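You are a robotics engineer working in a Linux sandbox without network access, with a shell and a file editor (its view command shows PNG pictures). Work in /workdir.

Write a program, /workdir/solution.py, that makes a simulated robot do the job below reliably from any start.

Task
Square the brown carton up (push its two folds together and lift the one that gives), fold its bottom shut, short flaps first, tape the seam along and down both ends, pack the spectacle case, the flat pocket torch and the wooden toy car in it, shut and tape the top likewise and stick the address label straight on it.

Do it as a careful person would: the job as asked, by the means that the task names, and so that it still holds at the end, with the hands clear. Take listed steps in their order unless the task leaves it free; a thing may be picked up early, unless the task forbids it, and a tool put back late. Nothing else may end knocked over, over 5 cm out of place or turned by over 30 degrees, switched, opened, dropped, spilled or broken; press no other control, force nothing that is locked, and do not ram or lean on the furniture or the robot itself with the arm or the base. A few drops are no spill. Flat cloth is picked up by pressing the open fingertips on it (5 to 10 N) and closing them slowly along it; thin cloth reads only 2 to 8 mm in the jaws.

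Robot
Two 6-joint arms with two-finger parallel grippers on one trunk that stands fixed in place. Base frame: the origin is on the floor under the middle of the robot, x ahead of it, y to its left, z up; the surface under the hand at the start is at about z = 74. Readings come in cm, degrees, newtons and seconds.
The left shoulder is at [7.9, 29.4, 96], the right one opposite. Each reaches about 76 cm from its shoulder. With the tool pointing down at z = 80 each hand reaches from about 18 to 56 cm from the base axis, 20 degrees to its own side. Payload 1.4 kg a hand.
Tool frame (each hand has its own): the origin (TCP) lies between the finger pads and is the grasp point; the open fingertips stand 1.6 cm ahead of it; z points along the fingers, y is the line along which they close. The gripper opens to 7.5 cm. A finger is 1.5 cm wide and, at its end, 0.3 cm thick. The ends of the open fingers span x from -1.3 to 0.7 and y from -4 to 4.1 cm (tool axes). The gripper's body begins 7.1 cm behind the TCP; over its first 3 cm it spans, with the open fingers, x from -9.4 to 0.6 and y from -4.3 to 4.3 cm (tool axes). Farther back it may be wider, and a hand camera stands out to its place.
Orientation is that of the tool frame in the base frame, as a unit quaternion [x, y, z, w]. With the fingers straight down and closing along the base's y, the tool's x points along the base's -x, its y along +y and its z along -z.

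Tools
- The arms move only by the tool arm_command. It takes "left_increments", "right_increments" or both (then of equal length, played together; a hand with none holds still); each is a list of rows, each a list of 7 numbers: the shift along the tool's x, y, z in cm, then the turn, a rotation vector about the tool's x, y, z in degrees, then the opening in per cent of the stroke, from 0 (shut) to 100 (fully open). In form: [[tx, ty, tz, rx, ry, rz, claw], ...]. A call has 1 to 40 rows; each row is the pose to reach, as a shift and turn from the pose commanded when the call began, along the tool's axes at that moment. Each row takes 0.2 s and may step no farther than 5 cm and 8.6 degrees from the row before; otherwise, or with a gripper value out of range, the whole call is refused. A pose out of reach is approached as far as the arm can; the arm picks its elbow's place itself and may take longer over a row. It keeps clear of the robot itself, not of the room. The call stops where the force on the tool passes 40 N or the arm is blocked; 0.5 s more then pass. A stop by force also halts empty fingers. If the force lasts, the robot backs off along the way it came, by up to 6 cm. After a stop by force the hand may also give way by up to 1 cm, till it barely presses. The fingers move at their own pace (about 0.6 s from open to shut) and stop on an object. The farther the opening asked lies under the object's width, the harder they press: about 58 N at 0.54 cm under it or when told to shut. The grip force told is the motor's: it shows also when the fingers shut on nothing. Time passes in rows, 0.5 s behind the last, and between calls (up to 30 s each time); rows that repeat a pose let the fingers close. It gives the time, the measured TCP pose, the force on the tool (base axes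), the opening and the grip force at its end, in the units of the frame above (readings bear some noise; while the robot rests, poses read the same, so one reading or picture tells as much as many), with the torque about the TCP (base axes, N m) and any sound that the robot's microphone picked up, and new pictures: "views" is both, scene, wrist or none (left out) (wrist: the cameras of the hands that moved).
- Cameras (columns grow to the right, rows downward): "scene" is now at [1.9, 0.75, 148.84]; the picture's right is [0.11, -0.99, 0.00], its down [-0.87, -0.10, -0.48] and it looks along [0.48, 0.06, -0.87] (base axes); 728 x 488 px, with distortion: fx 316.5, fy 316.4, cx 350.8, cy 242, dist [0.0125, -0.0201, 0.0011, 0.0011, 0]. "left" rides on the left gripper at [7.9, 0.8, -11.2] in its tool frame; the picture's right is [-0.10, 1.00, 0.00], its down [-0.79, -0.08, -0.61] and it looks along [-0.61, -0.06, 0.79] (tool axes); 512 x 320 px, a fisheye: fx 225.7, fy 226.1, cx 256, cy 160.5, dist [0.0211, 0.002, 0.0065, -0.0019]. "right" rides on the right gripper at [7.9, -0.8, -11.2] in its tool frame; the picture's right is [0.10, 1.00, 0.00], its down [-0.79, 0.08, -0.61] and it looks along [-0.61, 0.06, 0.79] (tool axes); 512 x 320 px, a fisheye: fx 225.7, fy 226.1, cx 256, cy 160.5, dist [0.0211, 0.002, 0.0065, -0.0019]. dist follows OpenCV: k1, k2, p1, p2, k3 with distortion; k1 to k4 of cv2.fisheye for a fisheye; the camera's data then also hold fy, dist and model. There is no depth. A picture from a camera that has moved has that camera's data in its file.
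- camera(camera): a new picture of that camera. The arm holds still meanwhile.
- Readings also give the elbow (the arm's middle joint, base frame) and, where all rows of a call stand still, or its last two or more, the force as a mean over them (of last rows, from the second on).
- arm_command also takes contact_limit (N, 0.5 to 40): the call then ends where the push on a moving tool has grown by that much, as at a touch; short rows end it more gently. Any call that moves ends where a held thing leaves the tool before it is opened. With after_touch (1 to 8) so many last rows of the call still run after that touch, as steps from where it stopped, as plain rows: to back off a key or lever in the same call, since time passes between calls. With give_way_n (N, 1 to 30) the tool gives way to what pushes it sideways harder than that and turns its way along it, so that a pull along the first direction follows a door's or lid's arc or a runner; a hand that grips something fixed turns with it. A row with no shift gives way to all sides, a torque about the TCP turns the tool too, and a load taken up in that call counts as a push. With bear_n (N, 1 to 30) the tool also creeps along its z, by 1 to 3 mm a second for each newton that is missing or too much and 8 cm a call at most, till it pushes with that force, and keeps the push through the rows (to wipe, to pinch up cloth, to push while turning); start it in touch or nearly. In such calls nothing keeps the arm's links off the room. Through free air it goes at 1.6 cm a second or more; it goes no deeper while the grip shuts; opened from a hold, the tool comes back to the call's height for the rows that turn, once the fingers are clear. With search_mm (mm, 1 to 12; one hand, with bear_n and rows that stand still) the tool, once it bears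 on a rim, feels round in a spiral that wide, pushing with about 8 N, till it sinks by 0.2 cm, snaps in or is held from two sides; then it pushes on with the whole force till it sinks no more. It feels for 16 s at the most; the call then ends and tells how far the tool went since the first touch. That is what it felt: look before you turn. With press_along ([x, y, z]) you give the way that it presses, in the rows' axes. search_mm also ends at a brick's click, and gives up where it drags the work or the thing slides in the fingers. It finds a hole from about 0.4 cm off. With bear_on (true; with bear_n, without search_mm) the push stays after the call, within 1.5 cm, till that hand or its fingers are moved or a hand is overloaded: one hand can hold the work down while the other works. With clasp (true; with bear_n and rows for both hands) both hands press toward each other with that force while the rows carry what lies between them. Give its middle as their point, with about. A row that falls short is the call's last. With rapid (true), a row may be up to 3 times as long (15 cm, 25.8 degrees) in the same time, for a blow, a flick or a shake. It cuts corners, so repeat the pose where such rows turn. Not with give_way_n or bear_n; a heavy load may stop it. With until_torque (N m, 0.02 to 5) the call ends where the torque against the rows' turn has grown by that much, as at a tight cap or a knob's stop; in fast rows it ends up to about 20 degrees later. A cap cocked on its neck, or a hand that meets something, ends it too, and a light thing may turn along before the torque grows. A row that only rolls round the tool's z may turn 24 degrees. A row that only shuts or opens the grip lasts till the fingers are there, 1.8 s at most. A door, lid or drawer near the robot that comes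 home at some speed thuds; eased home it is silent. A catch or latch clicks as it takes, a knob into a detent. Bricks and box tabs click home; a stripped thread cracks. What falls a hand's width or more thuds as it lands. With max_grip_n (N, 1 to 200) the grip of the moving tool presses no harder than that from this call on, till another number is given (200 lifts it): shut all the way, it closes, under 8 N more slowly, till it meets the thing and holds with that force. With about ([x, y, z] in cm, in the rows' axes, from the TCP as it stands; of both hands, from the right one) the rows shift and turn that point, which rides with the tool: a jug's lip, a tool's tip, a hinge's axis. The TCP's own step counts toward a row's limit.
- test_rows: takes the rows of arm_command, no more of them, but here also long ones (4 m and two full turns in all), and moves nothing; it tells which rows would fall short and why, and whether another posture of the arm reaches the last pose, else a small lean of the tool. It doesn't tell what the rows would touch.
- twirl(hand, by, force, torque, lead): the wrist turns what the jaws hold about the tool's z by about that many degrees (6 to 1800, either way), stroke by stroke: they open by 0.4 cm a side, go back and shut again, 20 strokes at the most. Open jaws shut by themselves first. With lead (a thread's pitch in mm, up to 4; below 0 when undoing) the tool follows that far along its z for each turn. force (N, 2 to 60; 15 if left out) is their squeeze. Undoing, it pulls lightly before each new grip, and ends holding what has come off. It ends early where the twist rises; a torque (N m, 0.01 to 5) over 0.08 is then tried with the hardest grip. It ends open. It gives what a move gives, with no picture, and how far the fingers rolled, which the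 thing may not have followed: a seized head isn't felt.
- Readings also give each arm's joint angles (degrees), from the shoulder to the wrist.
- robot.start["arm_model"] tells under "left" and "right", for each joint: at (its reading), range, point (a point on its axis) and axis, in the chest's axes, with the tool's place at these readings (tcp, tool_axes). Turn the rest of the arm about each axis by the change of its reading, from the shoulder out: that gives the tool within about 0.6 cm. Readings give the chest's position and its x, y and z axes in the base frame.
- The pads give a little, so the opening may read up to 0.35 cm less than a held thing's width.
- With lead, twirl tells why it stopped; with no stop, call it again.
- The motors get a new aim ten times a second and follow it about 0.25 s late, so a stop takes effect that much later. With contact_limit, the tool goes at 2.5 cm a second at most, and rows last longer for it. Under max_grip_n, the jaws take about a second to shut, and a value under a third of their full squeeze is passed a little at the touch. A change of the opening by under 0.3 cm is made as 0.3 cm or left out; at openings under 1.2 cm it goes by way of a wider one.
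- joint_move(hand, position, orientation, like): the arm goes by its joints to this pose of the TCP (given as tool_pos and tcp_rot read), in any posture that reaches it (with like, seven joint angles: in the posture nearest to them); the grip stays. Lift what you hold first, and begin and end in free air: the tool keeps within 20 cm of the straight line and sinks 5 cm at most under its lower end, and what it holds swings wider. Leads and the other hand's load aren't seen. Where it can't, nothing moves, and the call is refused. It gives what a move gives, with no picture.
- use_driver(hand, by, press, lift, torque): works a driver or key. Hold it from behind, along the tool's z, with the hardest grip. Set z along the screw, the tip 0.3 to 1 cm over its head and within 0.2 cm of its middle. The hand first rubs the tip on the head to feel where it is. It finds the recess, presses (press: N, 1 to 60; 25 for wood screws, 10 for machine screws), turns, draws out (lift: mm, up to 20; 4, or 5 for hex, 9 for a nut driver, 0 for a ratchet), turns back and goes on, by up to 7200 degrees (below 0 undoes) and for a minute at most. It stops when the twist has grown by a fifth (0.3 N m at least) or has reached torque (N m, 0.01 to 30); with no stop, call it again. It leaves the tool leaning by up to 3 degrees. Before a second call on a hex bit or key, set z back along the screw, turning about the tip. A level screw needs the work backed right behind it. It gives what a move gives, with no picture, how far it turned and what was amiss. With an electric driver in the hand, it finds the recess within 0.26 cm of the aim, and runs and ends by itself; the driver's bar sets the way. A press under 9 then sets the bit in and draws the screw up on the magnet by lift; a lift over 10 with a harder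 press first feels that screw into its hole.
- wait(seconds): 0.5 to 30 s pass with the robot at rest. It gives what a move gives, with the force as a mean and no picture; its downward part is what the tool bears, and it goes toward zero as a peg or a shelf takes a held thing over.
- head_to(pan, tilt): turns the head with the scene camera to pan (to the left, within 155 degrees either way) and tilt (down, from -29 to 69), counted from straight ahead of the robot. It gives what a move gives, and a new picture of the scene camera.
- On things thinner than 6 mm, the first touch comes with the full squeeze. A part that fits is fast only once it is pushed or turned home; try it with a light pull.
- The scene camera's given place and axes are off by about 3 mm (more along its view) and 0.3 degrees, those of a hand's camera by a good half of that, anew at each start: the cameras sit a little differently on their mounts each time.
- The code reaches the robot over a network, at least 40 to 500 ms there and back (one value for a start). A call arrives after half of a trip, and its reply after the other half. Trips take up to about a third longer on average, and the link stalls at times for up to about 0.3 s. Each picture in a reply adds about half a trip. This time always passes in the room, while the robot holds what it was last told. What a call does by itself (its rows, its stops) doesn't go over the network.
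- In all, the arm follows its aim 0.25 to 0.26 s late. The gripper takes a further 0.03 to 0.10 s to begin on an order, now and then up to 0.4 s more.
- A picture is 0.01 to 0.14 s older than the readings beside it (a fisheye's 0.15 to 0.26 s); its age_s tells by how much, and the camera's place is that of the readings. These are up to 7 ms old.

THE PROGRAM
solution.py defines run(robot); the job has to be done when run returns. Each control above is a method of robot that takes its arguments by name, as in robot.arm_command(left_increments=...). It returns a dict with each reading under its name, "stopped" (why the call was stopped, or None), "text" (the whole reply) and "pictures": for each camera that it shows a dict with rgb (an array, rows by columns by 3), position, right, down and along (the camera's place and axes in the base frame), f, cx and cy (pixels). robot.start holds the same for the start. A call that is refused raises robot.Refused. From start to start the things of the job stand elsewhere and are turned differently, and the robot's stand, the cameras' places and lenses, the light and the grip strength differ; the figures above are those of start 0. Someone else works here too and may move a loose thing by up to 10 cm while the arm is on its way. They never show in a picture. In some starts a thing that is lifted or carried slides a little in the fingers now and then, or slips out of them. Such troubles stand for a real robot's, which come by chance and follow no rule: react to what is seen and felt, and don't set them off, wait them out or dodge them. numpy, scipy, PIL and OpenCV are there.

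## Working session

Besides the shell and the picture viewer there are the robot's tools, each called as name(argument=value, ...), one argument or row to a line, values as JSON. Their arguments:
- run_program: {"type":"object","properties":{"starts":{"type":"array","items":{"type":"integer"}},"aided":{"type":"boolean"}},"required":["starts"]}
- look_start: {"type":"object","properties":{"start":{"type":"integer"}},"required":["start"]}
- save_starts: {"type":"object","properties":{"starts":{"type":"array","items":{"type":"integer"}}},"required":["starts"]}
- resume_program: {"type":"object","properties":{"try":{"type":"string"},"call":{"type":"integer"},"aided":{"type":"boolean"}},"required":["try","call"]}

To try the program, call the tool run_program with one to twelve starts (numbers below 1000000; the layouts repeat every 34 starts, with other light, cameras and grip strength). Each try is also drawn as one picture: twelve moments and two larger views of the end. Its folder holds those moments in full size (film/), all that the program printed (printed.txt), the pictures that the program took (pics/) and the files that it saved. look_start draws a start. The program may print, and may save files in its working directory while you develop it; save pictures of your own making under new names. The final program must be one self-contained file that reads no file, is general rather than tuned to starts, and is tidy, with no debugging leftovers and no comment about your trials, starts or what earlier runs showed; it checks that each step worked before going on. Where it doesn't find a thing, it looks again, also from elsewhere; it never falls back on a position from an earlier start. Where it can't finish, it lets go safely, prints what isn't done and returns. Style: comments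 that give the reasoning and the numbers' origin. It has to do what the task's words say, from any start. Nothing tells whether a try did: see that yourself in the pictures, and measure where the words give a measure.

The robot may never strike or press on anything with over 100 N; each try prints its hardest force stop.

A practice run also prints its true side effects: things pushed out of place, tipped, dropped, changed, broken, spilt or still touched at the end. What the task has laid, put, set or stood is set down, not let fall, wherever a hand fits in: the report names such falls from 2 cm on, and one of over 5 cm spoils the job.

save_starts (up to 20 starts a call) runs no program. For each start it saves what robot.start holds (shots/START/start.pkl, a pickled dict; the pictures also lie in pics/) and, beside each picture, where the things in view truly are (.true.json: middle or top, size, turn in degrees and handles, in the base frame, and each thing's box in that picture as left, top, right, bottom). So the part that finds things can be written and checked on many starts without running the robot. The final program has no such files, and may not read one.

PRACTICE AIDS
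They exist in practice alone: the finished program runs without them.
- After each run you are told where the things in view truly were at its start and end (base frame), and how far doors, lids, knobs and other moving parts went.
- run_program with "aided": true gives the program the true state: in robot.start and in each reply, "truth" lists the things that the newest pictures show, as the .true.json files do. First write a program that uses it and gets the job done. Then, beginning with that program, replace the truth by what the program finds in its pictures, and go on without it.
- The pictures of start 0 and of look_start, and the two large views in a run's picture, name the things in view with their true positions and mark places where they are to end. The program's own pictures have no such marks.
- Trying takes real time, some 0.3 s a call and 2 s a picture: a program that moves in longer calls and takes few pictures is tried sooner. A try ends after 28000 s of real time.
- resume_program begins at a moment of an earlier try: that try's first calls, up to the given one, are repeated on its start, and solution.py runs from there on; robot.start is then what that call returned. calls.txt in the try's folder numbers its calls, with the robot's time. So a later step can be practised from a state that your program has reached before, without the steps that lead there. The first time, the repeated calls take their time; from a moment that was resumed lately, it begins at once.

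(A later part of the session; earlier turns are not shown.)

```bash
cd /workdir; cat src/steps5.py src/steps6.py src/steps1.py
```

```text
# ---------------------------------------------------------------- turning over
# Between two finger ends the carton swings as on an axle. This point of the end walls is about level with its centre of
# mass and nearer, so that the carton comes to hang with its far wall down once it is lifted by 5.5 cm.
AXLE, LIFT = vec(0, -4.2, -1.6), 8.0


def laid_over(carton, shift):
    """The carton after that quarter turn and a shift, seen from its open end."""
    T = turned(carton.T, carton.seam, -90, apply(carton.T, AXLE)) @ pose(0 * Z, rot(X, 180))
    return Carton(T, carton.shear, carton.lower, carton.upper).moved(shift).resting()


def clasp_plan(job, shift, skip=()):
    """The hands only shift, for the carton slides out between finger ends that turn. They keep out of its swing."""
    carton = job.carton
    swing = Block(carton.T @ pose(AXLE + 4 * Z), (LENGTH + 2 * CARD, 28, 36))

    def way(hand, *slope):
        T, out = on_end_wall(carton, hand, AXLE, *slope), OUTWARD[hand] * carton.seam
        held = [T, shifted(T, LIFT * Z), shifted(T, shift + 0.8 * Z)]
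        if all(solve(hand, squeezing(hand, H, 18, carton))[1] > 2 for H in held):
            return [shifted(T, 3 * out), *held, shifted(held[-1], 4 * out + 2 * Z)]

    return choose_clasp(job, way, [[swing]] * 3 + [laid_over(carton, shift).blocks()] * 2, skip)


def choose_lying_place(job):
    """How far to shift the carton so that it can be stood up again, were the loose things away. Reserves the room."""
    loose, best = ["tape gun", *GOODS], (-99, None, None)
    for along, across in sorted(itertools.product((0, -4, 4, 8), (0, 4, 8, 12)), key=lambda p: math.dist(p, (0, 4))):
        shift = along * job.carton.seam + across * job.carton.across
        cartons = carton_way(job, laid_over(job.carton, shift), loose)
        spheres = np.vstack([filled(c.blocks()) for c in cartons[:-1]])
        score = min(room(spheres, job.others("carton", *loose) + TRUNK) - 0.5, job.inside_edge([cartons[0].middle]) - 7)
        plans = []
        for plan in (lambda: stand_plan(job, cartons, loose), lambda: clasp_plan(job, shift, loose)):
            if score > best[0]:
                plans.append(plan())
                score = min(score, plans[-1].score)
        if score > best[0]:
            ways = [("left", plans[0].way), *plans[1].way.items()]
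            best = (score, shift, np.vstack([spheres, *[b for hand, way in ways for b in job.shapes(hand, way, 0)]]))
        if score > 0.5:
            break
    if best[1] is None:
        raise Failed("found no place to turn the carton over")
    job.reserve(best[2])
    return best[1]


def lay_over(job, shift, force):
    """Lifts the carton between the hands till it has swung round, and lays it on its far wall. Tells whether it did."""
    carton, plan = job.carton, feasible(clasp_plan(job, shift), "clasp the carton", -2)
    for hand in HANDS:
        job.opening[hand] = 0
        job.travel(hand, plan.way[hand][0])
    if not still_there(job):
        return False
    stages = [(1, 0), (1, force), (1, force), (2, force), (3, force), (3, 0)]
    job.glide(**{h: [squeezing(h, plan.way[h][i], push, carton) for i, push in stages] for h in HANDS}, step=0.7)
    job.glide(**{hand: plan.way[hand][-1:] for hand in HANDS}, step=1.5)
    # Lying, the carton shows the head no more of the tape than a tail.
    sight = job.look()
    tape = sight.mask("tape") & (sight.draw([prism(carton.T, oblong(32, 36), 0, HEIGHT / 2)]) > 0)
    strip = sight.draw([prism(carton.T, oblong(LENGTH, 4.8), HEIGHT / 2, HEIGHT / 2)])
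    if TRACE: print("   tape", tape.sum(), strip.sum())
    if np.count_nonzero(tape) > 0.7 * np.count_nonzero(strip):
        see_again(job)
        return False
    job.put_carton(laid_over(carton, shift))
    return True


def turn_over(job):
    """A quarter turn between the hands, and another one by a flap."""
    for force in (18, 18, 21, 24):
        shift = choose_lying_place(job)
        make_room(job)
        if lay_over(job, shift, force):
            break
        job.park(*HANDS)
    else:
        raise Failed("the carton did not swing over")
    job.reserve()
    see_again(job)
    job.park("right")
    stand_up(job)
    steer(job, "left")
    off_flap(job, "left", 1)
    job.park("left")
    see_again(job)


# ---------------------------------------------------------------- packing
def in_carton(carton, along, across, height, tilt=0.0):
    """The hand pointing down into the carton with its camera toward the left end and its finger ends at that height over
    the bottom. It is 20.2 cm long, so it fits no other way. A tilt takes the finger ends toward the far wall."""
    p = carton.middle + along * carton.seam + across * carton.across + (height - HEIGHT / 2) * Z
    return tip_at(p, rot(carton.seam, tilt) @ frame(-Z, x=-carton.seam))


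def packing_way(carton, across, height, tilt, ease):
    """The hand goes in with room on the fingers' side. Then it shifts till they touch the flap there, which leaves all
    the spare 1.8 cm to the camera, whatever the errors. Over the carton it leans as far as the arm's reach asks."""
    rim = HEIGHT + FLAP
    return [in_carton(carton, -0.5, 0, rim + 3.5, ease), in_carton(carton, -0.5, 0, rim - 4, ease / 3),
            in_carton(carton, -0.5, 0, rim - 8.5), in_carton(carton, 2.0, 0, rim - 8.5),
            in_carton(carton, 1.6, across, rim - 9, tilt), in_carton(carton, 1.4, across, height + 1, tilt)]


# Where each thing goes: how far from the middle toward the far wall, on how high a bed, and the hand's tilt. The hand is
# too long to reach the carton's ends, so there are two lanes only and the torch lies on the case. The wrist's motor
# stands out toward the far flap, so that lane is nearer to the middle.
PACKING = {"spectacle case": (-3.6, 0, -5), "wooden toy car": (3.1, 0, 13), "flat pocket torch": (-3.4, 3.4, -2)}


def shows_inside(job, name):
    sight = job.look("right")
    mouth = prism(job.carton.T, oblong(LENGTH - 2, WIDTH - 2), -3, 0)
    return np.count_nonzero(sight.mask(GOODS[name][0]) & (sight.draw([mouth]) > 0)) > 150


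def within_reach(job, name, place, spare=1.2):
    """Whether the right hand can take a good there from straight above, as it has to for packing."""
    return any(plan.score > spare for plan in good_grips(job, name, place, "right", upright=True))


@again_if_missed
@again_if_lost
def pack_good(job, name):
    def grip(place):
        if not within_reach(job, name, place, -1):
            raise Missed("cannot reach the " + name)
        return "right", good_grips(job, name, place, "right", upright=True)[0].way

    for _ in range(3):
        if not within_reach(job, name, job.places[name], 0.2):
            move_good(job, name, partial(within_reach, job, name))
    job.park("left")
    take_good(job, name, grip)
    across, bed, tilt = PACKING[name]
    for _ in range(4):
        plan = feasible(job.choose("right", lambda ease: packing_way(job.carton, across, bed + 1.3, tilt, ease), [range(0, 31, 6)],
                                   cost=lambda ease: 0.04 * ease, enough=2.0, opening=job.width("right"), skip=["carton"]),
                        "reach into the carton")
        job.travel("right", plan.way[0], step=3, turn=6)
        if still_there(job):
            break
    job.settle({"right": plan.way[0]}, turn=True)
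    job.move("right", *[job.ahead("right", T) for T in plan.way[1:3]], step=1.5, turn=4)
    job.move("right", *[job.ahead("right", T) for T in plan.way[3:]], step=1.2, turn=4)
    job.feel(["right"], -Z, farthest=2.2)
    job.jaws("right", job.width("right") + (1.0 if name != "wooden toy car" else 1.4), max_grip_n=200)
    job.load["right"] = job.load["right"][:0]
    job.move("right", plan.way[-2], in_carton(job.carton, 1.2, 0, 11), *plan.way[1::-1], step=1.5, turn=4)
    if not shows_inside(job, name):
        raise Failed("the %s does not show in the carton" % name)


def pack(job):
    """The car may go in at any time, so it goes first if it lies at hand or where the others have to be passed on."""
    case, car, torch = PACKING
    for name in (case, torch, car):
        for blocking in (car, torch):
            if (name not in job.places or within_reach(job, name, job.places[name], 0.2)
                    or moving_plan(job, name, partial(within_reach, job, name)).score > -1):
                break
            if blocking == car and car in job.places:
                pack_good(job, car)
            elif blocking == torch != name:
                move_good(job, torch, lambda place: place[1, 3] > 22)
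        if name in job.places:
            pack_good(job, name)


# ---------------------------------------------------------------- the label
LABEL_HELD = vec(-3.7, 0, 0)  # the finger ends stop 0.4 cm short of the feeder
LABEL_ASIDE = 3.6  # from the seam, so that the label lies on one flap as on the leaflet


def label_grip(flip, slant, pitch=0):
    """The jaws over and under the end of the label that juts out."""
    return tip_at(LABEL_HELD, rot(Y, pitch) @ frame(heading(slant), y=flip * Z))


def label_place(carton):
    return carton.T @ pose([0, LABEL_ASIDE, HEIGHT / 2 + CARD])


def laying(place, flip, slant, pitch):
    """The hand comes down till the label, drooping head first, has slid out flat. The lower finger stays clear of the top."""
    return [shifted(place @ label_grip(flip, slant, pitch), up * Z) for up in (10, 4, 1.0)]


def label_plan(job):
    label, place = job.places["label"], label_place(job.carton)

    def way(flip, slant, taking, pitch):
        T = label @ label_grip(flip, slant, taking)
        return [shifted(T, -4 * label[:3, 0]), shifted(T, 0.2 * Z), shifted(T, 7 * Z + label[:3, 0]), *laying(place, flip, slant, pitch)]

    return job.choose("left", way, [(1, -1), (0, -15, 15, -30, 30), (0, 10, 20, 30), (20, 26, 32)], opening=[4, 4, 0, 0, 0, 0],
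                      cost=lambda flip, slant, taking, pitch: 0.03 * (abs(slant) + taking + pitch - 20), enough=2.0,
                      skip=["label", "carton"], work=[job.blocks["label"][:1]] * 3 + [job.carton.blocks()] * 3)


def see_label(job, place):
    """Where the label lies on the carton, from its white part between the head and the end that may still be held up."""
    sight = job.look()
    white = ~grown(~grown(sight.mask("grey") & (sight.light > 0.1), 2), 2)
    score = np.where(white, 1.0, np.where(sight.mask("card", "tape"), -1.0, 0.0))
    flat = sight.draw([prism(place @ pose(5 * X), oblong(14, 18), 0, 0)]) > 0

    def solids(x, y, yaw):
        return [prism(place @ pose([x, y, 0], rot(Z, yaw)) @ pose(-0.9 * X), oblong(LABEL[0] - 1.8, LABEL[1]), 0, 0)]

    (x, y, yaw), share, against = sight.fit(score * flat, solids, [(0, y, 0) for y in (-2, 0, 2)], (1.5, 1.5, 8))
    if TRACE or KEEP.get("label"): print("   label %.1f %.1f %.1f" % (x, y, yaw), round(share, 2), round(against, 2), true_label(job))
    return place @ pose([x, y, 0], rot(Z, yaw)) if share > 0.25 and against < 0.1 else None


@again_if_missed
def lay_label(job):
    """Peels the label off its feeder and lays it on the carton, where it slides freely till it is pressed."""
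    job.search("label")
    label, plan = job.places["label"], feasible(label_plan(job), "reach the label", -2.5)
    job.opening["left"] = 4
    job.travel("left", plan.way[0])
    if job.find("label", job.look()) and differ(job.places["label"], label, 1.2, 6):
        raise Missed("the label has moved")
    job.settle({"left": plan.way[0]}, turn=True)
    job.move("left", job.ahead("left", plan.way[1]), step=1)
    job.jaws("left", 0)
    job.move("left", plan.way[2], step=0.8)
    flip, slant, _, pitch = plan.choice
    job.load["left"] = Block(inv(label_grip(flip, slant)) @ pose([1, 0, -1.5]), (9, LABEL[1], 3)).balls()
    job.travel("left", plan.way[3], step=3, turn=6)
    job.load["left"] = job.load["left"][:0]
    place = aim = label_place(see_again(job))
    for _ in range(3):
        over, near, low = laying(aim, flip, slant, pitch)
        job.move("left", job.ahead("left", near), step=1.5, turn=4)
        job.move("left", job.ahead("left", low), step=0.7)
        seen = see_label(job, place)
        if seen is None:
            job.move("left", over)
            raise Missed("the label does not show on the carton")
        if not differ(seen, place, 1.0, 1.5):
            break
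        job.move("left", job.ahead("left", near), step=1)
        aim = place @ inv(seen) @ aim
    else:
        job.move("left", job.ahead("left", laying(aim, flip, slant, pitch)[2]), step=0.7, turn=3)
    return place


def stick_label(job):
    """The right hand presses the label's head on before the left one lets go, and then rubs all of it down."""
    place = lay_label(job)
    strokes = [apply(place, [x, y, 0]) for x, y in ((3.5, 0), (-4.8, 0), (-4.8, 2.5), (4.8, 2.5), (4.8, -2.5), (-4.8, -2.5), (0, 0), (5, 0))]

    def way(*slope):
        return [pointing(p, *slope) for p in [strokes[0] + 5 * Z, *strokes]]

    mates = [job.body("left")] * 2 + job.shapes("left", [PARKED["left"]]) * (len(strokes) - 1)
    plan = feasible(job.choose("right", way, [(80, 70, 60, 50), range(-60, 101, 20), (0, 90, -90, 180)], opening=0, skip=["carton"],
                               cost=lambda pitch, azimuth, roll: 0.02 * (80 - pitch), enough=2.5, mates=mates,
                               work=[job.carton.blocks()] * len(mates)), "press the label on")
    job.opening["right"] = 0
    job.travel("right", plan.way[0])
    job.move("right", job.ahead("right", shifted(plan.way[1], 1.5 * Z)), step=1)
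    job.feel(["right"], -Z, 4, 0.25)
    job.jaws("left", 1.2)
    job.move("left", *[shifted(job.aim["left"], -back * place[:3, 0] + up * Z) for back, up in ((4, 0.4), (7, 5))], step=1)
    job.park("left")
    job.move("right", *[shifted(job.aim["right"], p - strokes[0]) for p in strokes[1:]], step=1)
    job.move("right", shifted(job.aim["right"], 6 * Z))
    job.park("right")
    place = label_place(see_again(job))
    seen = see_label(job, place)
    if seen is None or differ(seen, place, 3, 5):
        raise Failed("the label is not straight on the carton")


# ---------------------------------------------------------------- keeping track
# Both arms turned out to the sides, and head poses (pan, tilt). From the first, the whole table shows.
PARKED = {hand: chain(hand, vec(yaw, -5, 5, 80, 0, 0))[0] for hand, yaw in zip(HANDS, (82, -82))}
HEAD_POSES = [(-12, 58), (20, 55), (-40, 55), (-12, 40)]
OPEN = 7.5
LOOSE = [*GOODS, "tape gun"]


class Job(Arms):
    """The arms, and what is known about the things on the table."""

    def __init__(self, robot):
        super().__init__(robot)
        self.places, self.colours, self.head = {}, {}, None
        self.outline = self.carton = self.bench = self.gun_home = self.gun_spot = None
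        self.reserved = np.zeros((0, 4))  # balls round what the coming moves will sweep over

    def put(self, name, T):
        self.places[name], self.blocks[name] = T, KINDS[name].blocks(T)
        if name == "carton":
            self.walls = []

    def remove(self, name):
        self.places.pop(name, None)
        self.blocks.pop(name, None)

    def put_carton(self, carton):
        self.remove("carton")
        self.carton, self.blocks["carton"], self.walls = carton, carton.hull(), carton.blocks()

    def reserve(self, spheres=np.zeros((0, 4))):
        self.reserved = spheres[spheres[:, 2] - spheres[:, 3] < TABLE + 8]

    def others(self, *names):
        return [block for name, blocks in self.blocks.items() if name not in names for block in blocks]

    def inside_edge(self, points):
        """How far the points all are within the table's edge."""
        return min(cv2.pointPolygonTest(self.outline, (float(p[0]), float(p[1])), True) for p in points)

    def park(self, *hands):
        for hand in hands:
            if differ(self.aim[hand], self.at(hand), 2, 8):
                # The hand still bears on something.
                self.move(hand, shifted(self.at(hand), 5 * Z))
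            if gap(self.aim[hand], PARKED[hand])[0] > 1:
                self.travel(hand, PARKED[hand])

    def look(self, camera="scene", head=HEAD_POSES[0]):
        if camera == "scene" and head != self.head:
            reply, self.head = self.call("head_to", pan=head[0], tilt=head[1]), head
        else:
            reply = self.call("camera", camera=camera)
        pic = reply["pictures"][camera]
        colour = table_colour(pic["rgb"])
        if colour is not None:
            self.colours[camera] = colour
        if not self.colours:
            raise Failed("cannot see the table")
        colour = self.colours.get(camera, next(iter(self.colours.values())))
        return Sight(pic, colour, self.at(camera)[:3, 3] if camera in HANDS else None)

    def find(self, name, sight):
        """Looks for a thing where no other one is known to be. Tells whether it showed."""
        known = self.places.get(name)
        if sight.fisheye:
            allowed = sight.draw([prism(known, circle(0, 0, 32), 0, 0)]) > 0
        else:
            allowed = grown(sight.draw([prism(pose(TABLE * Z), self.outline[:, 0], 0, 0)]), 3)
        solids = [solid for n, T in self.places.items() if n != name for solid in KINDS[n].solids(T)]
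        if solids:
            allowed &= ~grown(sight.draw(solids), 3)
        T = KINDS[name].find(sight, allowed)
        if T is not None:
            # The goods are the same from either end: keep the end that was meant.
            turn = 180 if name in GOODS and known is not None and T[:3, 0] @ known[:3, 0] < 0 else 0
            self.put(name, T @ pose(0 * Z, rot(Z, turn)))
        return T is not None

    def review(self, sight):
        """Finds again the things that have been moved, so that the table shows where they lay. True if none has."""
        outlines = {name: sight.draw(KINDS[name].solids(T)) > 0 for name, T in self.places.items() if name in LOOSE}
        moved = [name for name, outline in outlines.items() if (outline & sight.mask("table")).sum() > 0.4 * outline.sum()]
        for name in moved:
            self.find(name, sight)
        return not moved

    def search(self, *names):
        """Looks for things with the head, from pose to pose and with the free arms out of the way."""
        self.park(*[hand for hand in HANDS if not len(self.load[hand])])
        for head in HEAD_POSES:
            sight = self.look(head=head)
            if self.outline is None:
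                self.outline = sight.table()
            names = [name for name in names if not self.find(name, sight)]
            if not names:
                return
        raise Failed("cannot find the " + ", ".join(names))

    def see_carton(self, guess, shear=0, around=1.5):
        """Fits the carton's place on the table, and its shear within so many degrees. None if it doesn't fit."""
        def model(x, y, yaw, more=0):
            return guess.but(shear=guess.shear + more).moved(vec(x, y, 0), yaw).resting()

        for head in HEAD_POSES[:3]:
            sight = self.look(head=head)
            self.review(sight)
            hidden = sight.behind(np.vstack([self.body(hand) for hand in HANDS]), 0.7) & ~sight.mask("table")
            score = np.where(sight.mask("card", "tape"), 1.0, np.where(hidden | sight.mask("red", "blue", "lime"), 0.0, -1.0))
            shifts = np.linspace(-around, around, 2 * int(around / 2.5) + 1)
            shears = [(more,) for more in np.linspace(-shear, shear, 5)] if shear else [()]
            starts = [(x, y, 0, *more) for x in shifts for y in shifts for more in shears]
            found, share, against = sight.fit(score, lambda *p: model(*p).panels(), starts, (2, 2, 8, 10)[:len(starts[0])])
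            drawn = sight.draw(model(*found).panels())
            known = [solid for name, T in self.places.items() for solid in KINDS[name].solids(T)]
            beside = sight.mask("card") & grown(drawn, 20) & ~grown(drawn | sight.draw(known), 2)
            if TRACE > 1: print("      fit %.2f %.2f %.3f" % (share, against, beside.sum() / drawn.sum()))
            if share > 0.4 and against < 0.08 and beside.sum() < 0.06 * drawn.sum():
                self.put_carton(model(*found))
                return self.carton
        return self.see_carton(guess, shear, 10) if around < 10 else None


def footing(job, place, overhang):
    """How well the carton stands there: away from the feeder and the leaflet, and not farther over the table's edge."""
    body = Block(place @ pose(10 * Z), (LENGTH + 0.7, WIDTH + 0.7, 20))
    free = room(body.balls(), job.blocks["label"] + job.blocks["leaflet"])
    return min(free, 6) + 2 * min(job.inside_edge(corners(body)) + overhang, 0)


def choose_bench(job):
    """Where the carton is to stand for folding and packing.

    By the joints' ranges, both hands can pinch its flaps if its seam heads -57 degrees through (46, -23). Nearer to the
    robot, the seam has to be farther right and more across, or the left hand would meet the robot's stand.
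    """
    def place(nearer, aside, turn):
        return lying(46 - nearer, -23 - 0.4 * nearer + aside, -57 - 0.7 * nearer + turn)

    def worth(nearer, aside, turn):
        return footing(job, place(nearer, aside, turn), -1) - 0.25 * abs(nearer) - 0.3 * abs(aside) - 0.2 * abs(turn)

    return place(*max(itertools.product(range(-3, 9), (-4, -2, 0, 2, 4), (-5, 0, 5)), key=lambda choice: worth(*choice)))


def taping_place(job):
    """Around (42.5, -19.5) and with a heading of -48 degrees, the gun reaches both ends and the arms pass each other."""
    return max((lying(42.5 + x, -19.5 + y, -48) for x in (-2, 0, 1.5, 3) for y in (-3, 0, 2)),
               key=lambda T: footing(job, T, 2) - 0.5 * math.dist(T[:2, 3], (42.5, -19.5)))


def bench_room(job):
    """The part of the table that the carton takes up at the bench, with room for shearing it and for the tape gun."""
    return Block(job.bench @ pose(-1.5 * X), (41, 23, 40))
```

```bash
cd /workdir; cat src/steps2.py src/dbg.py src/e40.py; cat build; cat tools/ed.py
```

```text
# ---------------------------------------------------------------- loose things
HOVER = 4.5  # the finger ends then pass 2 cm over the tallest of the goods


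def good_grip(end, lean, along=0.0, side=0.0):
    """The hand across a thing's width, leaning toward one end, with the finger ends 1.1 cm over the table."""
    R = rot(X, side) @ frame(vec(end * sin(lean), 0, -cos(lean)), x=-end * X)
    return pose([-end * along, 0, 1.1 + 1.6 * cos(lean) + 0.6 * sin(abs(lean)) + 2 * sin(abs(side))], R)


def gun_grip(lean, along, flip, side=0.0):
    """The hand on the gun's handle, leaning toward the roller. With flip -1 the camera is on the roller's side."""
    return pose([along, HANDLE_Y, -0.3 + sin(abs(side))], rot(X, side) @ frame(vec(sin(lean), 0, -cos(lean)), y=flip * Y))


# Only with this grip, near the roll and with the camera forward, does the wrist reach all along the seam.
TAPING_GRIP = gun_grip(20, -19.5, -1)


def come_down(T):
    return [shifted(T, HOVER * Z), T]


def take(job, name, plan, widths, force):
    """Picks a thing up and gives the hand and its grip, which plan(place) chooses.

    The hand's own camera has the last word, as the thing may have been moved and the hand is not quite where it reads.
    """
    fresh = False
    for _ in range(6):
        place = job.places[name]
        hand, grip = plan(place)
        job.opening[hand] = OPEN
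        job.travel(hand, come_down(place @ grip)[0])
        if not job.find(name, job.look(hand)) and not fresh:
            job.search(name)
            fresh = True
            continue
        fresh = False
        if differ(job.places[name] @ grip, place @ grip, 2.5, 15):
            continue
        over, goal = come_down(job.places[name] @ grip)
        job.settle({hand: over}, turn=True)
        job.move(hand, job.ahead(hand, goal), step=1.2)
        job.settle({hand: goal}, 0.4)
        job.jaws(hand, 0, max_grip_n=force)
        if widths[0] < job.width(hand) < widths[1]:
            job.remove(name)
            job.load[hand] = filled(KINDS[name].blocks(inv(grip) @ pose(0 * Z)))
            return hand, grip
        let_go(job, hand)
    raise Failed("cannot get hold of the " + name)


def let_go(job, hand, opening=OPEN, rise=HOVER + 1):
    job.jaws(hand, opening, max_grip_n=200)
    job.load[hand] = job.load[hand][:0]
    job.move(hand, shifted(job.aim[hand], rise * Z))


def set_down(job, name, hand, grip, place):
    over, goal = come_down(place @ grip)
    job.travel(hand, over, step=3, turn=6)
    job.move(hand, shifted(goal, 1.2 * Z), step=1.5)
    job.move(hand, shifted(job.ahead(hand, goal), -0.1 * Z), step=0.6, hold=1)
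    let_go(job, hand)
    job.put(name, place)
    job.park(hand)


def again_if_lost(step):
    """Repeats a step with a loose thing if that slipped out of the fingers, once it is found again."""
    def repeated(job, name, *args):
        for left in range(3, -1, -1):
            try:
                return step(job, name, *args)
            except Stopped as stop:
                holding = [hand for hand in HANDS if len(job.load[hand])]
                if not left or holding and "left the tool" not in str(stop):
                    raise
                for hand in holding:
                    let_go(job, hand, rise=2)
                job.search(name)
    return repeated


def good_grips(job, name, place, hand, upright=False):
    """The grips with which a hand can take a good there, the best first, each with its score."""
    found = []
    choices = [(0, 6), [0], [0]] if upright else [(0, 15, 30, 42, 50), np.linspace(0, GOODS[name][1][0] / 2 - 2, 3), (0, -12, 12)]
    for end, lean, along, side in itertools.product((1, -1), *choices):
        grip, cost = good_grip(end, lean, along, side), 0.015 * lean + 0.3 * along + 0.08 * abs(side)
        score = min(2.0, job.rate(hand, come_down(place @ grip), OPEN, [name], floor=-3)) - cost
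        if score > -4:
            found.append(Plan(score, hand, grip))
    return sorted(found, key=lambda plan: -plan.score)


def take_good(job, name, plan):
    width = GOODS[name][1][1]
    # The car's body is 1.7 cm narrower than its wheels.
    hand, grip = take(job, name, plan, (width - 2.3, width + 0.7), 35)
    job.move(hand, shifted(job.aim[hand], HOVER * Z), step=1.5)
    return hand, grip


def out_of_the_way(job, name, place):
    """How far a thing at this place is from the room that the work needs."""
    spheres = filled(KINDS[name].blocks(place))
    free = room(spheres, [bench_room(job)])
    return min(free, apart(spheres, job.reserved) - 1) if len(job.reserved) and free > -9 else free


def lies_clear(job, name, place):
    """The gun's handle may jut out over the table's edge, for the gun rests on its roll."""
    blocks = KINDS[name].blocks(place)
    return job.inside_edge(corners(blocks[0])) > 1.5 and room(filled(blocks), job.others(name)) > 2


def moving_plan(job, name, wanted):
    """The hand, the grip and the nearest free spot that is wanted(place) for one of the goods."""
    start, best = job.places[name], Plan(-99.0, None, None)
    spots = [lying(*spot) for spot in itertools.product(range(22, 62, 3), range(-9, 52, 3), range(0, 360, 30))]
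    suits = lru_cache(None)(lambda i: lies_clear(job, name, spots[i]) and wanted(spots[i]))
    for score, hand, grip in sorted((plan for hand in HANDS for plan in good_grips(job, name, start, hand)[:6]),
                                    key=lambda plan: -plan.score):
        if score > best.score + 0.5:
            plan = job.choose(hand, lambda i: solve(hand, spots[i] @ grip)[1] > 3 and suits(i) and come_down(spots[i] @ grip),
                              [range(len(spots))], cost=lambda i: 0.015 * math.dist(spots[i][:2, 3], start[:2, 3]),
                              enough=2.0, opening=OPEN, skip=[name], mates=job.shapes(other(hand), [PARKED[other(hand)]] * 2))
            if min(score, plan.score) > best.score:
                best = Plan(min(score, plan.score), (hand, grip), spots[plan.choice[0]])
    return best


@again_if_lost
def move_good(job, name, wanted):
    """If something is moved meanwhile, the chosen spot may be taken, and the good goes back where it was."""
    spots = {}

    def plan(place):
        found = feasible(moving_plan(job, name, wanted), "move the " + name, -4)
        spots.update(old=place, new=found.way)
        job.park(other(found.choice[0]))
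        return found.choice

    hand, grip = take_good(job, name, plan)
    job.travel(hand, come_down(spots["new"] @ grip)[0], step=3, turn=6)
    quiet = job.review(job.look())
    set_down(job, name, hand, grip, spots["new" if quiet else "old"])
    job.search(*[name] if quiet else [good for good in GOODS if good in job.places])


def gun_at(x, y, yaw):
    """The lying gun whose handle is gripped at (x, y)."""
    return lying(x, y, yaw) @ pose([19.5, -HANDLE_Y, GUN_HALF])


def take_gun(job, plan):
    def noted(place):
        job.gun_spot = place
        return "right", plan(place)

    grip = take(job, "tape gun", noted, (1.6, 3.0), 200)[1]
    if job.gun_home is None:
        job.gun_home = job.gun_spot
    job.move("right", shifted(job.aim["right"], (HOVER + 1) * Z), step=1.5)
    return grip


@again_if_lost
def move_gun(job, name, goals):
    """Lays the gun at the first of the goals that the hand reaches well, with a grip that suits both places.

    Where the handle lies across the arm's reach, the hand has to lean sideways; the jaws then turn the gun with them.
    """
    plans = []

    def plan(place):
        def way(i, lean, along, flip, first, last):
            return come_down(place @ gun_grip(lean, along, flip, first)) + come_down(goals[i] @ gun_grip(lean, along, flip, last))

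        def cost(i, lean, along, flip, first, last):
            return 0.1 * i + 0.01 * abs(lean - 20) - 0.15 * (along + 21) + 0.06 * (abs(first) + abs(last))

        choices = [range(len(goals)), range(-10, 51, 10), (-21, -24, -26), (1, -1), (0, -9, 9, -18, 18, -28), (0, -8, 8)]
        plans.append(feasible(job.choose("right", way, choices, cost, enough=1.5, opening=OPEN, skip=[name]), "move the tape gun", -2.5))
        return gun_grip(*plans[-1].choice[1:5])

    take_gun(job, plan)
    i, lean, along, flip, _, last = plans[-1].choice
    set_down(job, name, "right", gun_grip(lean, along, flip, last), goals[i])


def gun_ready(job):
    """The spot nearest to the gun, out of the way, where it can be taken with the taping grip."""
    start = (job.places["tape gun"] @ TAPING_GRIP)[:2, 3]

    def way(*place):
        gun = gun_at(*place)
        good = solve("right", gun @ TAPING_GRIP)[1] > 4 and lies_clear(job, "tape gun", gun)
        good = good and out_of_the_way(job, "tape gun", gun) > 1.5
        return good and come_down(gun @ TAPING_GRIP) + come_down(gun @ gun_grip(30, -21, 1))

    return job.choose("right", way, [range(20, 50, 2), range(-78, -44, 2), range(-20, 91, 10)], enough=2.0, opening=OPEN,
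                      cost=lambda x, y, yaw: 0.02 * math.dist((x, y), start) + 0.005 * abs(yaw), skip=["tape gun"])


def ready_gun(job):
    """Moves the gun out of the way and within reach of the taping grip, unless it lies so."""
    gun = job.places["tape gun"]
    if out_of_the_way(job, "tape gun", gun) < 0 or job.rate("right", come_down(gun @ TAPING_GRIP), OPEN, ["tape gun"]) < 0.6:
        spot = gun_at(*feasible(gun_ready(job), "lay the tape gun ready").choice)
        move_gun(job, "tape gun", [spot])


def make_room(job):
    """Moves aside the loose things that are in the way. Tells whether there were any."""
    names = [name for name in LOOSE if name in job.places and out_of_the_way(job, name, job.places[name]) < 0]
    for name in sorted(names, key=lambda n: -job.places[n][1, 3]):
        if name in GOODS:
            move_good(job, name, lambda place: out_of_the_way(job, name, place) > 2.5)
        else:
            ready_gun(job)
    return bool(names)


def return_gun(job):
    """Lays the gun back where it was, or as near to that as the hand reaches."""
    home, middle = job.gun_home, apply(job.gun_home, GUN_MIDDLE)
    nearer = unit((BASE["right"] - middle) * vec(1, 1, 0))
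    for tries, leeway in enumerate((2, 3.2, 3.6, 4.2)):
        job.search("tape gun")
        if not differ(job.places["tape gun"] @ pose(GUN_MIDDLE), home @ pose(GUN_MIDDLE), leeway, 5.5 * leeway):
            return
        if tries < 3:
            move_gun(job, "tape gun", [shifted(turned(home, Z, turn, middle), by * nearer)
                                       for by in (0, 1.2, 2.4) for turn in (0, -8, -16)])
    raise Failed("the tape gun is not back in its place")

import pickle, json, time, os, sys, itertools, traceback
np.set_printoptions(precision=1, suppress=True, linewidth=170)
VERBOSE=False; DRY=False; TRUTH={}; LOG=[]; KEEP={}; RESUME=None; JOB=[]
def snapshot(s): return pickle.dumps(({k:v for k,v in vars(s).items() if k not in('robot','now')},KEEP)) if False else pickle.dumps((plain({k:v for k,v in vars(s).items() if k not in('robot','now','random')}),plain(KEEP)))
def plain(v):
    if isinstance(v,Block): return ('#B',v.T,v.half*2)
    if isinstance(v,Carton): return ('#C',v.T,v.shear,v.upper,v.lower)
    if isinstance(v,dict): return {k:plain(x) for k,x in v.items()}
    if isinstance(v,list): return [plain(x) for x in v]
    return v
def unplain(v):
    if isinstance(v,tuple) and v and isinstance(v[0],str) and v[0] in('#B','#C'): return (Block if v[0]=='#B' else Carton)(*v[1:])
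    if isinstance(v,dict): return {k:unplain(x) for k,x in v.items()}
    if isinstance(v,list): return [unplain(x) for x in v]
    return v
_note=Arms.note
def note(s,r):
    if r.get('truth') and (r.get('pictures') or {}).get('scene') is not None:
        for k in [k for k,v in TRUTH.items() if 'now' in v]: del TRUTH[k]
    for t in r.get('truth') or []: TRUTH[t['name'].replace('brown carton ','')]=t
    LOG.append({k:v for k,v in r.items() if k!='pictures'})
    if 'heard:' in r.get('text',''):
        heard=r['text'].split('heard:')[1].split('\n')[0].strip()
        if heard.replace('rip','').strip(', ') not in('','nothing'): print('   heard',len(LOG)-1,heard[:60])
    return _note(s,r)
Arms.note=note
def mark(tag):
    s=JOB[0]; LOG[-1]['job']=snapshot(s); LOG[-1]['known']=dict(TRUTH); LOG[-1]['tag']=tag
    print(f"== {tag} #{len(LOG)-1} t{s.now['t']:.0f} cpu{time.process_time():.0f}")
_play=Arms.play
def play(s,paths,**k):
    for h,p in paths.items():
        m=min(solve(h,T)[1] for T in p)
        if m<-1: print('  !! margin',len(LOG),h,round(m,1),solve(h,min(p,key=lambda T:solve(h,T)[1]))[0].round(),[f.name for f in traceback.extract_stack() if f.name not in('play','glide','move','jaws','follow','travel','settle')][-1])
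    try: _play(s,paths,**k)
    finally:
        r=s.now; LOG[-1]['job']=snapshot(s)
        notes=[l for l in r['text'].split('\n') if l and not any(l.startswith(w) for w in('t:','left_','right_','chest','head pan','left joints allow','right joints allow','stops so far','heard'))]
        for h,p in paths.items():
            M=s.at(h); LOG[-1][h+'_cmd']=p[-1]
            if VERBOSE or r['stopped'] or notes: print(f"#{len(LOG)-1} t{r['t']:.0f} {h[0]}",M[:3,3].round(1),'e',(M[:3,3]-p[-1][:3,3]).round(1),round(gap(M,p[-1])[1]),'F',s.force(h).round(),'w',s.width(h),(r['stopped'] or '')[:90],' | '.join(notes)[:140])
Arms.play=play
_init=Job.__init__
def init(s,robot):
    _init(s,robot); JOB[:]=[s]
    if RESUME:
        import base64,zlib
        R=pickle.loads(zlib.decompress(base64.b64decode(RESUME))); TRUTH.update(R['truth'])
        j,k=pickle.loads(R['job']); vars(s).update(unplain(j)); KEEP.update(unplain(k))
    LOG[-1].update(job=snapshot(s),known=dict(TRUTH))
Job.__init__=init
WHY={}
def why(s,hand,way,opening=None,skip=(),work=None,mates=None,**k):
    out=[]; held=len(s.load[hand])
    for i,(T,w) in enumerate(zip(way,np.broadcast_to(opening,len(way)))):
        q,m=solve(hand,T); j=np.minimum(q-Q_LO,Q_HI-q); out.append((m/5,i,'q%d=%d'%(j.argmin(),q[j.argmin()]) if j.min()<=m+1e-6 else 'reach'))
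        b=s.shape(hand,q,w); rest=np.delete(b[held:],FINGER_ENDS,0); ids=np.delete(np.arange(len(b)-held),FINGER_ENDS)
        for n,ks in s.blocks.items():
            if n not in skip: out.append((room(b,ks),i,n))
        out.append((own_room(hand,b),i,'own')); out.append((2.5*((rest[:,2]-rest[:,3]).min()-TABLE),i,'table'))
        for n,blk in enumerate(work[i] if work else()):
            d=blk.distance(rest[:,:3])-rest[:,3]; out.append((2.5*d.min(),i,'work%d/ball%d'%(n,ids[d.argmin()])))
        if mates: out.append((between(b,mates[i]),i,'mate'))
    return '%s %s@%d=%.1f'%(hand[0],*min(out)[:0:-1],min(out)[0])
_choose=Arms.choose
def choose(s,hand,make,choices,cost=None,enough=3.0,**k):
    p=_choose(s,hand,make,choices,cost,enough,**k)
    if p.way: WHY[id(p.way)]=(p.way,why(s,hand,p.way,**k))
    return p
Arms.choose=choose
_feasible=feasible
def feasible(plan,what,least=-1.0):
    ways=plan.way.values() if isinstance(plan.way,dict) else [plan.way]
    if isinstance(plan.way,np.ndarray): return (print('  plan',round(float(plan.score),1),what,'()',plan.choice[0],plan.way[:2,3]) if VERBOSE or DRY or plan.score<0 or KEEP.get('plans') else 0) or _feasible(plan,what,least)
    if VERBOSE or DRY or plan.score<0 or KEEP.get('plans'): print('  plan',round(float(plan.score),1),what,tuple(plan.choice.values()) if isinstance(plan.choice,dict) else plan.choice,*[WHY.get(id(w),'--')[1] for w in ways])
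    return _feasible(plan,what,least)
def state(tag=''):
    t=TRUTH; c=t.get('brown carton',{})
    g=lambda k:round(t[k]['now']) if k in t else '-'
    if c: print('   TRUTH',tag,c.get('centre'),c.get('yaw'),c.get('tilt'),'walls',*[g(k+' wall') for k in('left','back','right')],'bot',*[g(k+' bottom flap') for k in('left','right','front','back')],'top',*[g(k+' top flap') for k in('left','right','front','back')])
def see(job,tag=''):
    if not DRY: job.look(); state(tag)
_see=Job.see_carton
def see_carton(s,guess,*a,**k):
    K=_see(s,guess,*a,**k); c=TRUTH.get('brown carton')
    if K is None: print('   carton not seen')
    elif c:
        e=min([K.side(i)[0]+.17*K.side(i)[2]-c['centre'] for i in(1,3)],key=np.linalg.norm); w=[TRUTH[n]['now'] for n in('left wall','right wall') if n in TRUTH]
        print('   seen',K.middle,round(bearing(K.seam)),round(K.shear),'moved',(K.middle-guess.middle)[:2],'err',e,round(wrap(bearing(K.seam)-c['yaw'],180)),'true shear',w[:1],'tilt',c['tilt'])
    return K
Job.see_carton=see_carton
def traced(f,n):
    def g(job,*a,**k):
        r=f(job,*a,**k)
        if KEEP.get('plans'): see(job)
        mark('moved '+a[0] if n.startswith('move_') else n+' '+a[0] if n=='pack_good' else n); return r
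    return g
for _n in 'slide_to bend_short_flap iron_short_flap spread_near_flap hold_short_flaps finish_long_flap draw_tape move_good move_gun slide_carton square_up stand_up set_square shut_end tape_seam lay_over turn_over pack_good lay_label stick_label press_long_flaps'.split():
    if _n in globals(): globals()[_n]=traced(globals()[_n],_n)
TRACE=False
def true_roller(job,seam):
    if DRY or TRACE<2: return ''
    job.look(); g=TRUTH.get('blue tape gun'); G=job.at('right')@inv(TAPING_GRIP); d=vec(*g['centre'])-apply(G,[-14.15,5,0]); return vec(d@seam.way,d@cross(seam.way,Z),d[2])
def true_label(job):
    l,c=TRUTH.get('address label'),TRUTH.get('brown carton')
    return l and c and 'true yaw %.0f'%wrap(l['yaw']-c['yaw'],90)+' tilt %d z'%l['tilt']+str(l.get('foot_top_z'))
def dry_patch():
    def roller(s,job):
        p=(job.aim['right']@inv(TAPING_GRIP))[:3,3]-s.top; a,z=p@s.way,p[2]
        n=sys._getframe(2).f_lineno; f=sys._getframe(1).f_locals['stages'][-1]; a,z=f[0],f[1]
        return (END,-1) if a>END-.5 and z>0 else (a+2*(a<-10),1.2) if z>1.1 else (END*np.sign(a),z)
    Arms.press=lambda s,h,T,f:s.move(h,T); Seam.centre=lambda *a:0; Squeeze.slack=lambda s:-1.2; Seam.roller=roller; _d=draw_tape; Sight0=type('S',(),dict(mask=lambda s,*a:np.zeros((2,2),bool),draw=lambda s,*a:np.ones((2,2)))); _l=Job.look; Job.look=lambda s,*a,**k:(_l(s,*a,**k),Sight0())[1]
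    Job.review=lambda s,sight:True; globals().update(flap_left_up=lambda job:0,see_label=lambda job,place:place); globals().update(shows_inside=lambda job,name:True,tape_shows=lambda job:True,draw_tape=lambda job:_d(job) or True)
def finish():
    pickle.dump(LOG,open('log.pkl','wb')); print(' '*2600)
def run(robot):
    job=Job(robot)
    try: main(job)
    except Exception as e:
        print('FAILED',repr(e),[f'{f.name}:{f.lineno}' for f in traceback.extract_tb(e.__traceback__)[2:] if f.name not in('g','repeated','feasible','play','glide','move')]); KEEP['failed']=repr(e)
    if not DRY: job.call('head_to',pan=150,tilt=-20); finish()
def probe(job,tag=''):
    see(job,tag)
    for h in HANDS: print('      ',h[0],'tip',job.tip(h),'lag',job.tip(h)-apply(job.aim[h],TIP),'F',job.force(h).round())

_follow=Squeeze.follow
def follow(s,stages,**k):
    if not KEEP.get('probe') or DRY or len(stages)<3 or stages[0][0]>stages[-1][0]: return _follow(s,stages,**k)
    for st in stages:
        _follow(s,[st],**k); j=s.job; j.look(); c=TRUTH['brown carton']; w=[TRUTH[n]['now'] for n in('left wall','right wall') if n in TRUTH]
        print('     cmd',st[0],round(st[1]),'true',w[:1],'tilt',c['tilt'],'z',c['centre'][2],'slack %.1f'%s.slack(),*[(j.tip(h)[2]-s.unloaded(h)[2]).round(1) for h in HANDS],*[j.force(h)[1:].round() for h in HANDS])
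Squeeze.follow=follow
def main(job):
    global TRACE; TRACE=1; KEEP['label']=1
    job.search(*KINDS); job.bench=choose_bench(job); mark('survey')
    square_up(job); job.park('right'); stand_up(job); set_square(job); ready_gun(job)
    shut_end(job); tape_seam(job); turn_over(job)
    pack(job)
    shut_end(job); tape_seam(job); stick_label(job); return_gun(job); mark('done')
#!/bin/bash
# ./build e9 [RUN CALL] -> dev solution (with the commanded state of that moment)
cd /workdir; (cat src/geo.py src/model.py src/arms.py src/see.py $(ls src/steps*.py 2>/dev/null) src/dbg.py src/$1.py; [ -n "$2" ] && python3 tools/resume.py $2 "$3") > solution.py; python3 -m py_compile solution.py
def edit(p,*pairs):
    p='/workdir/src/'+p; s=open(p).read()
    for a,b in zip(pairs[::2],pairs[1::2]):
        assert s.count(a)==1,(p,s.count(a),a)
        s=s.replace(a,b)
    open(p,'w').write(s)
def swap(p,first,after,new):
    """replace from the line starting with first up to the one starting with after"""
    p='/workdir/src/'+p; s=open(p).read(); i=s.index(first); j=s.index(after,i+1) if after else len(s)
    open(p,'w').write(s[:i]+new+s[j:])
```

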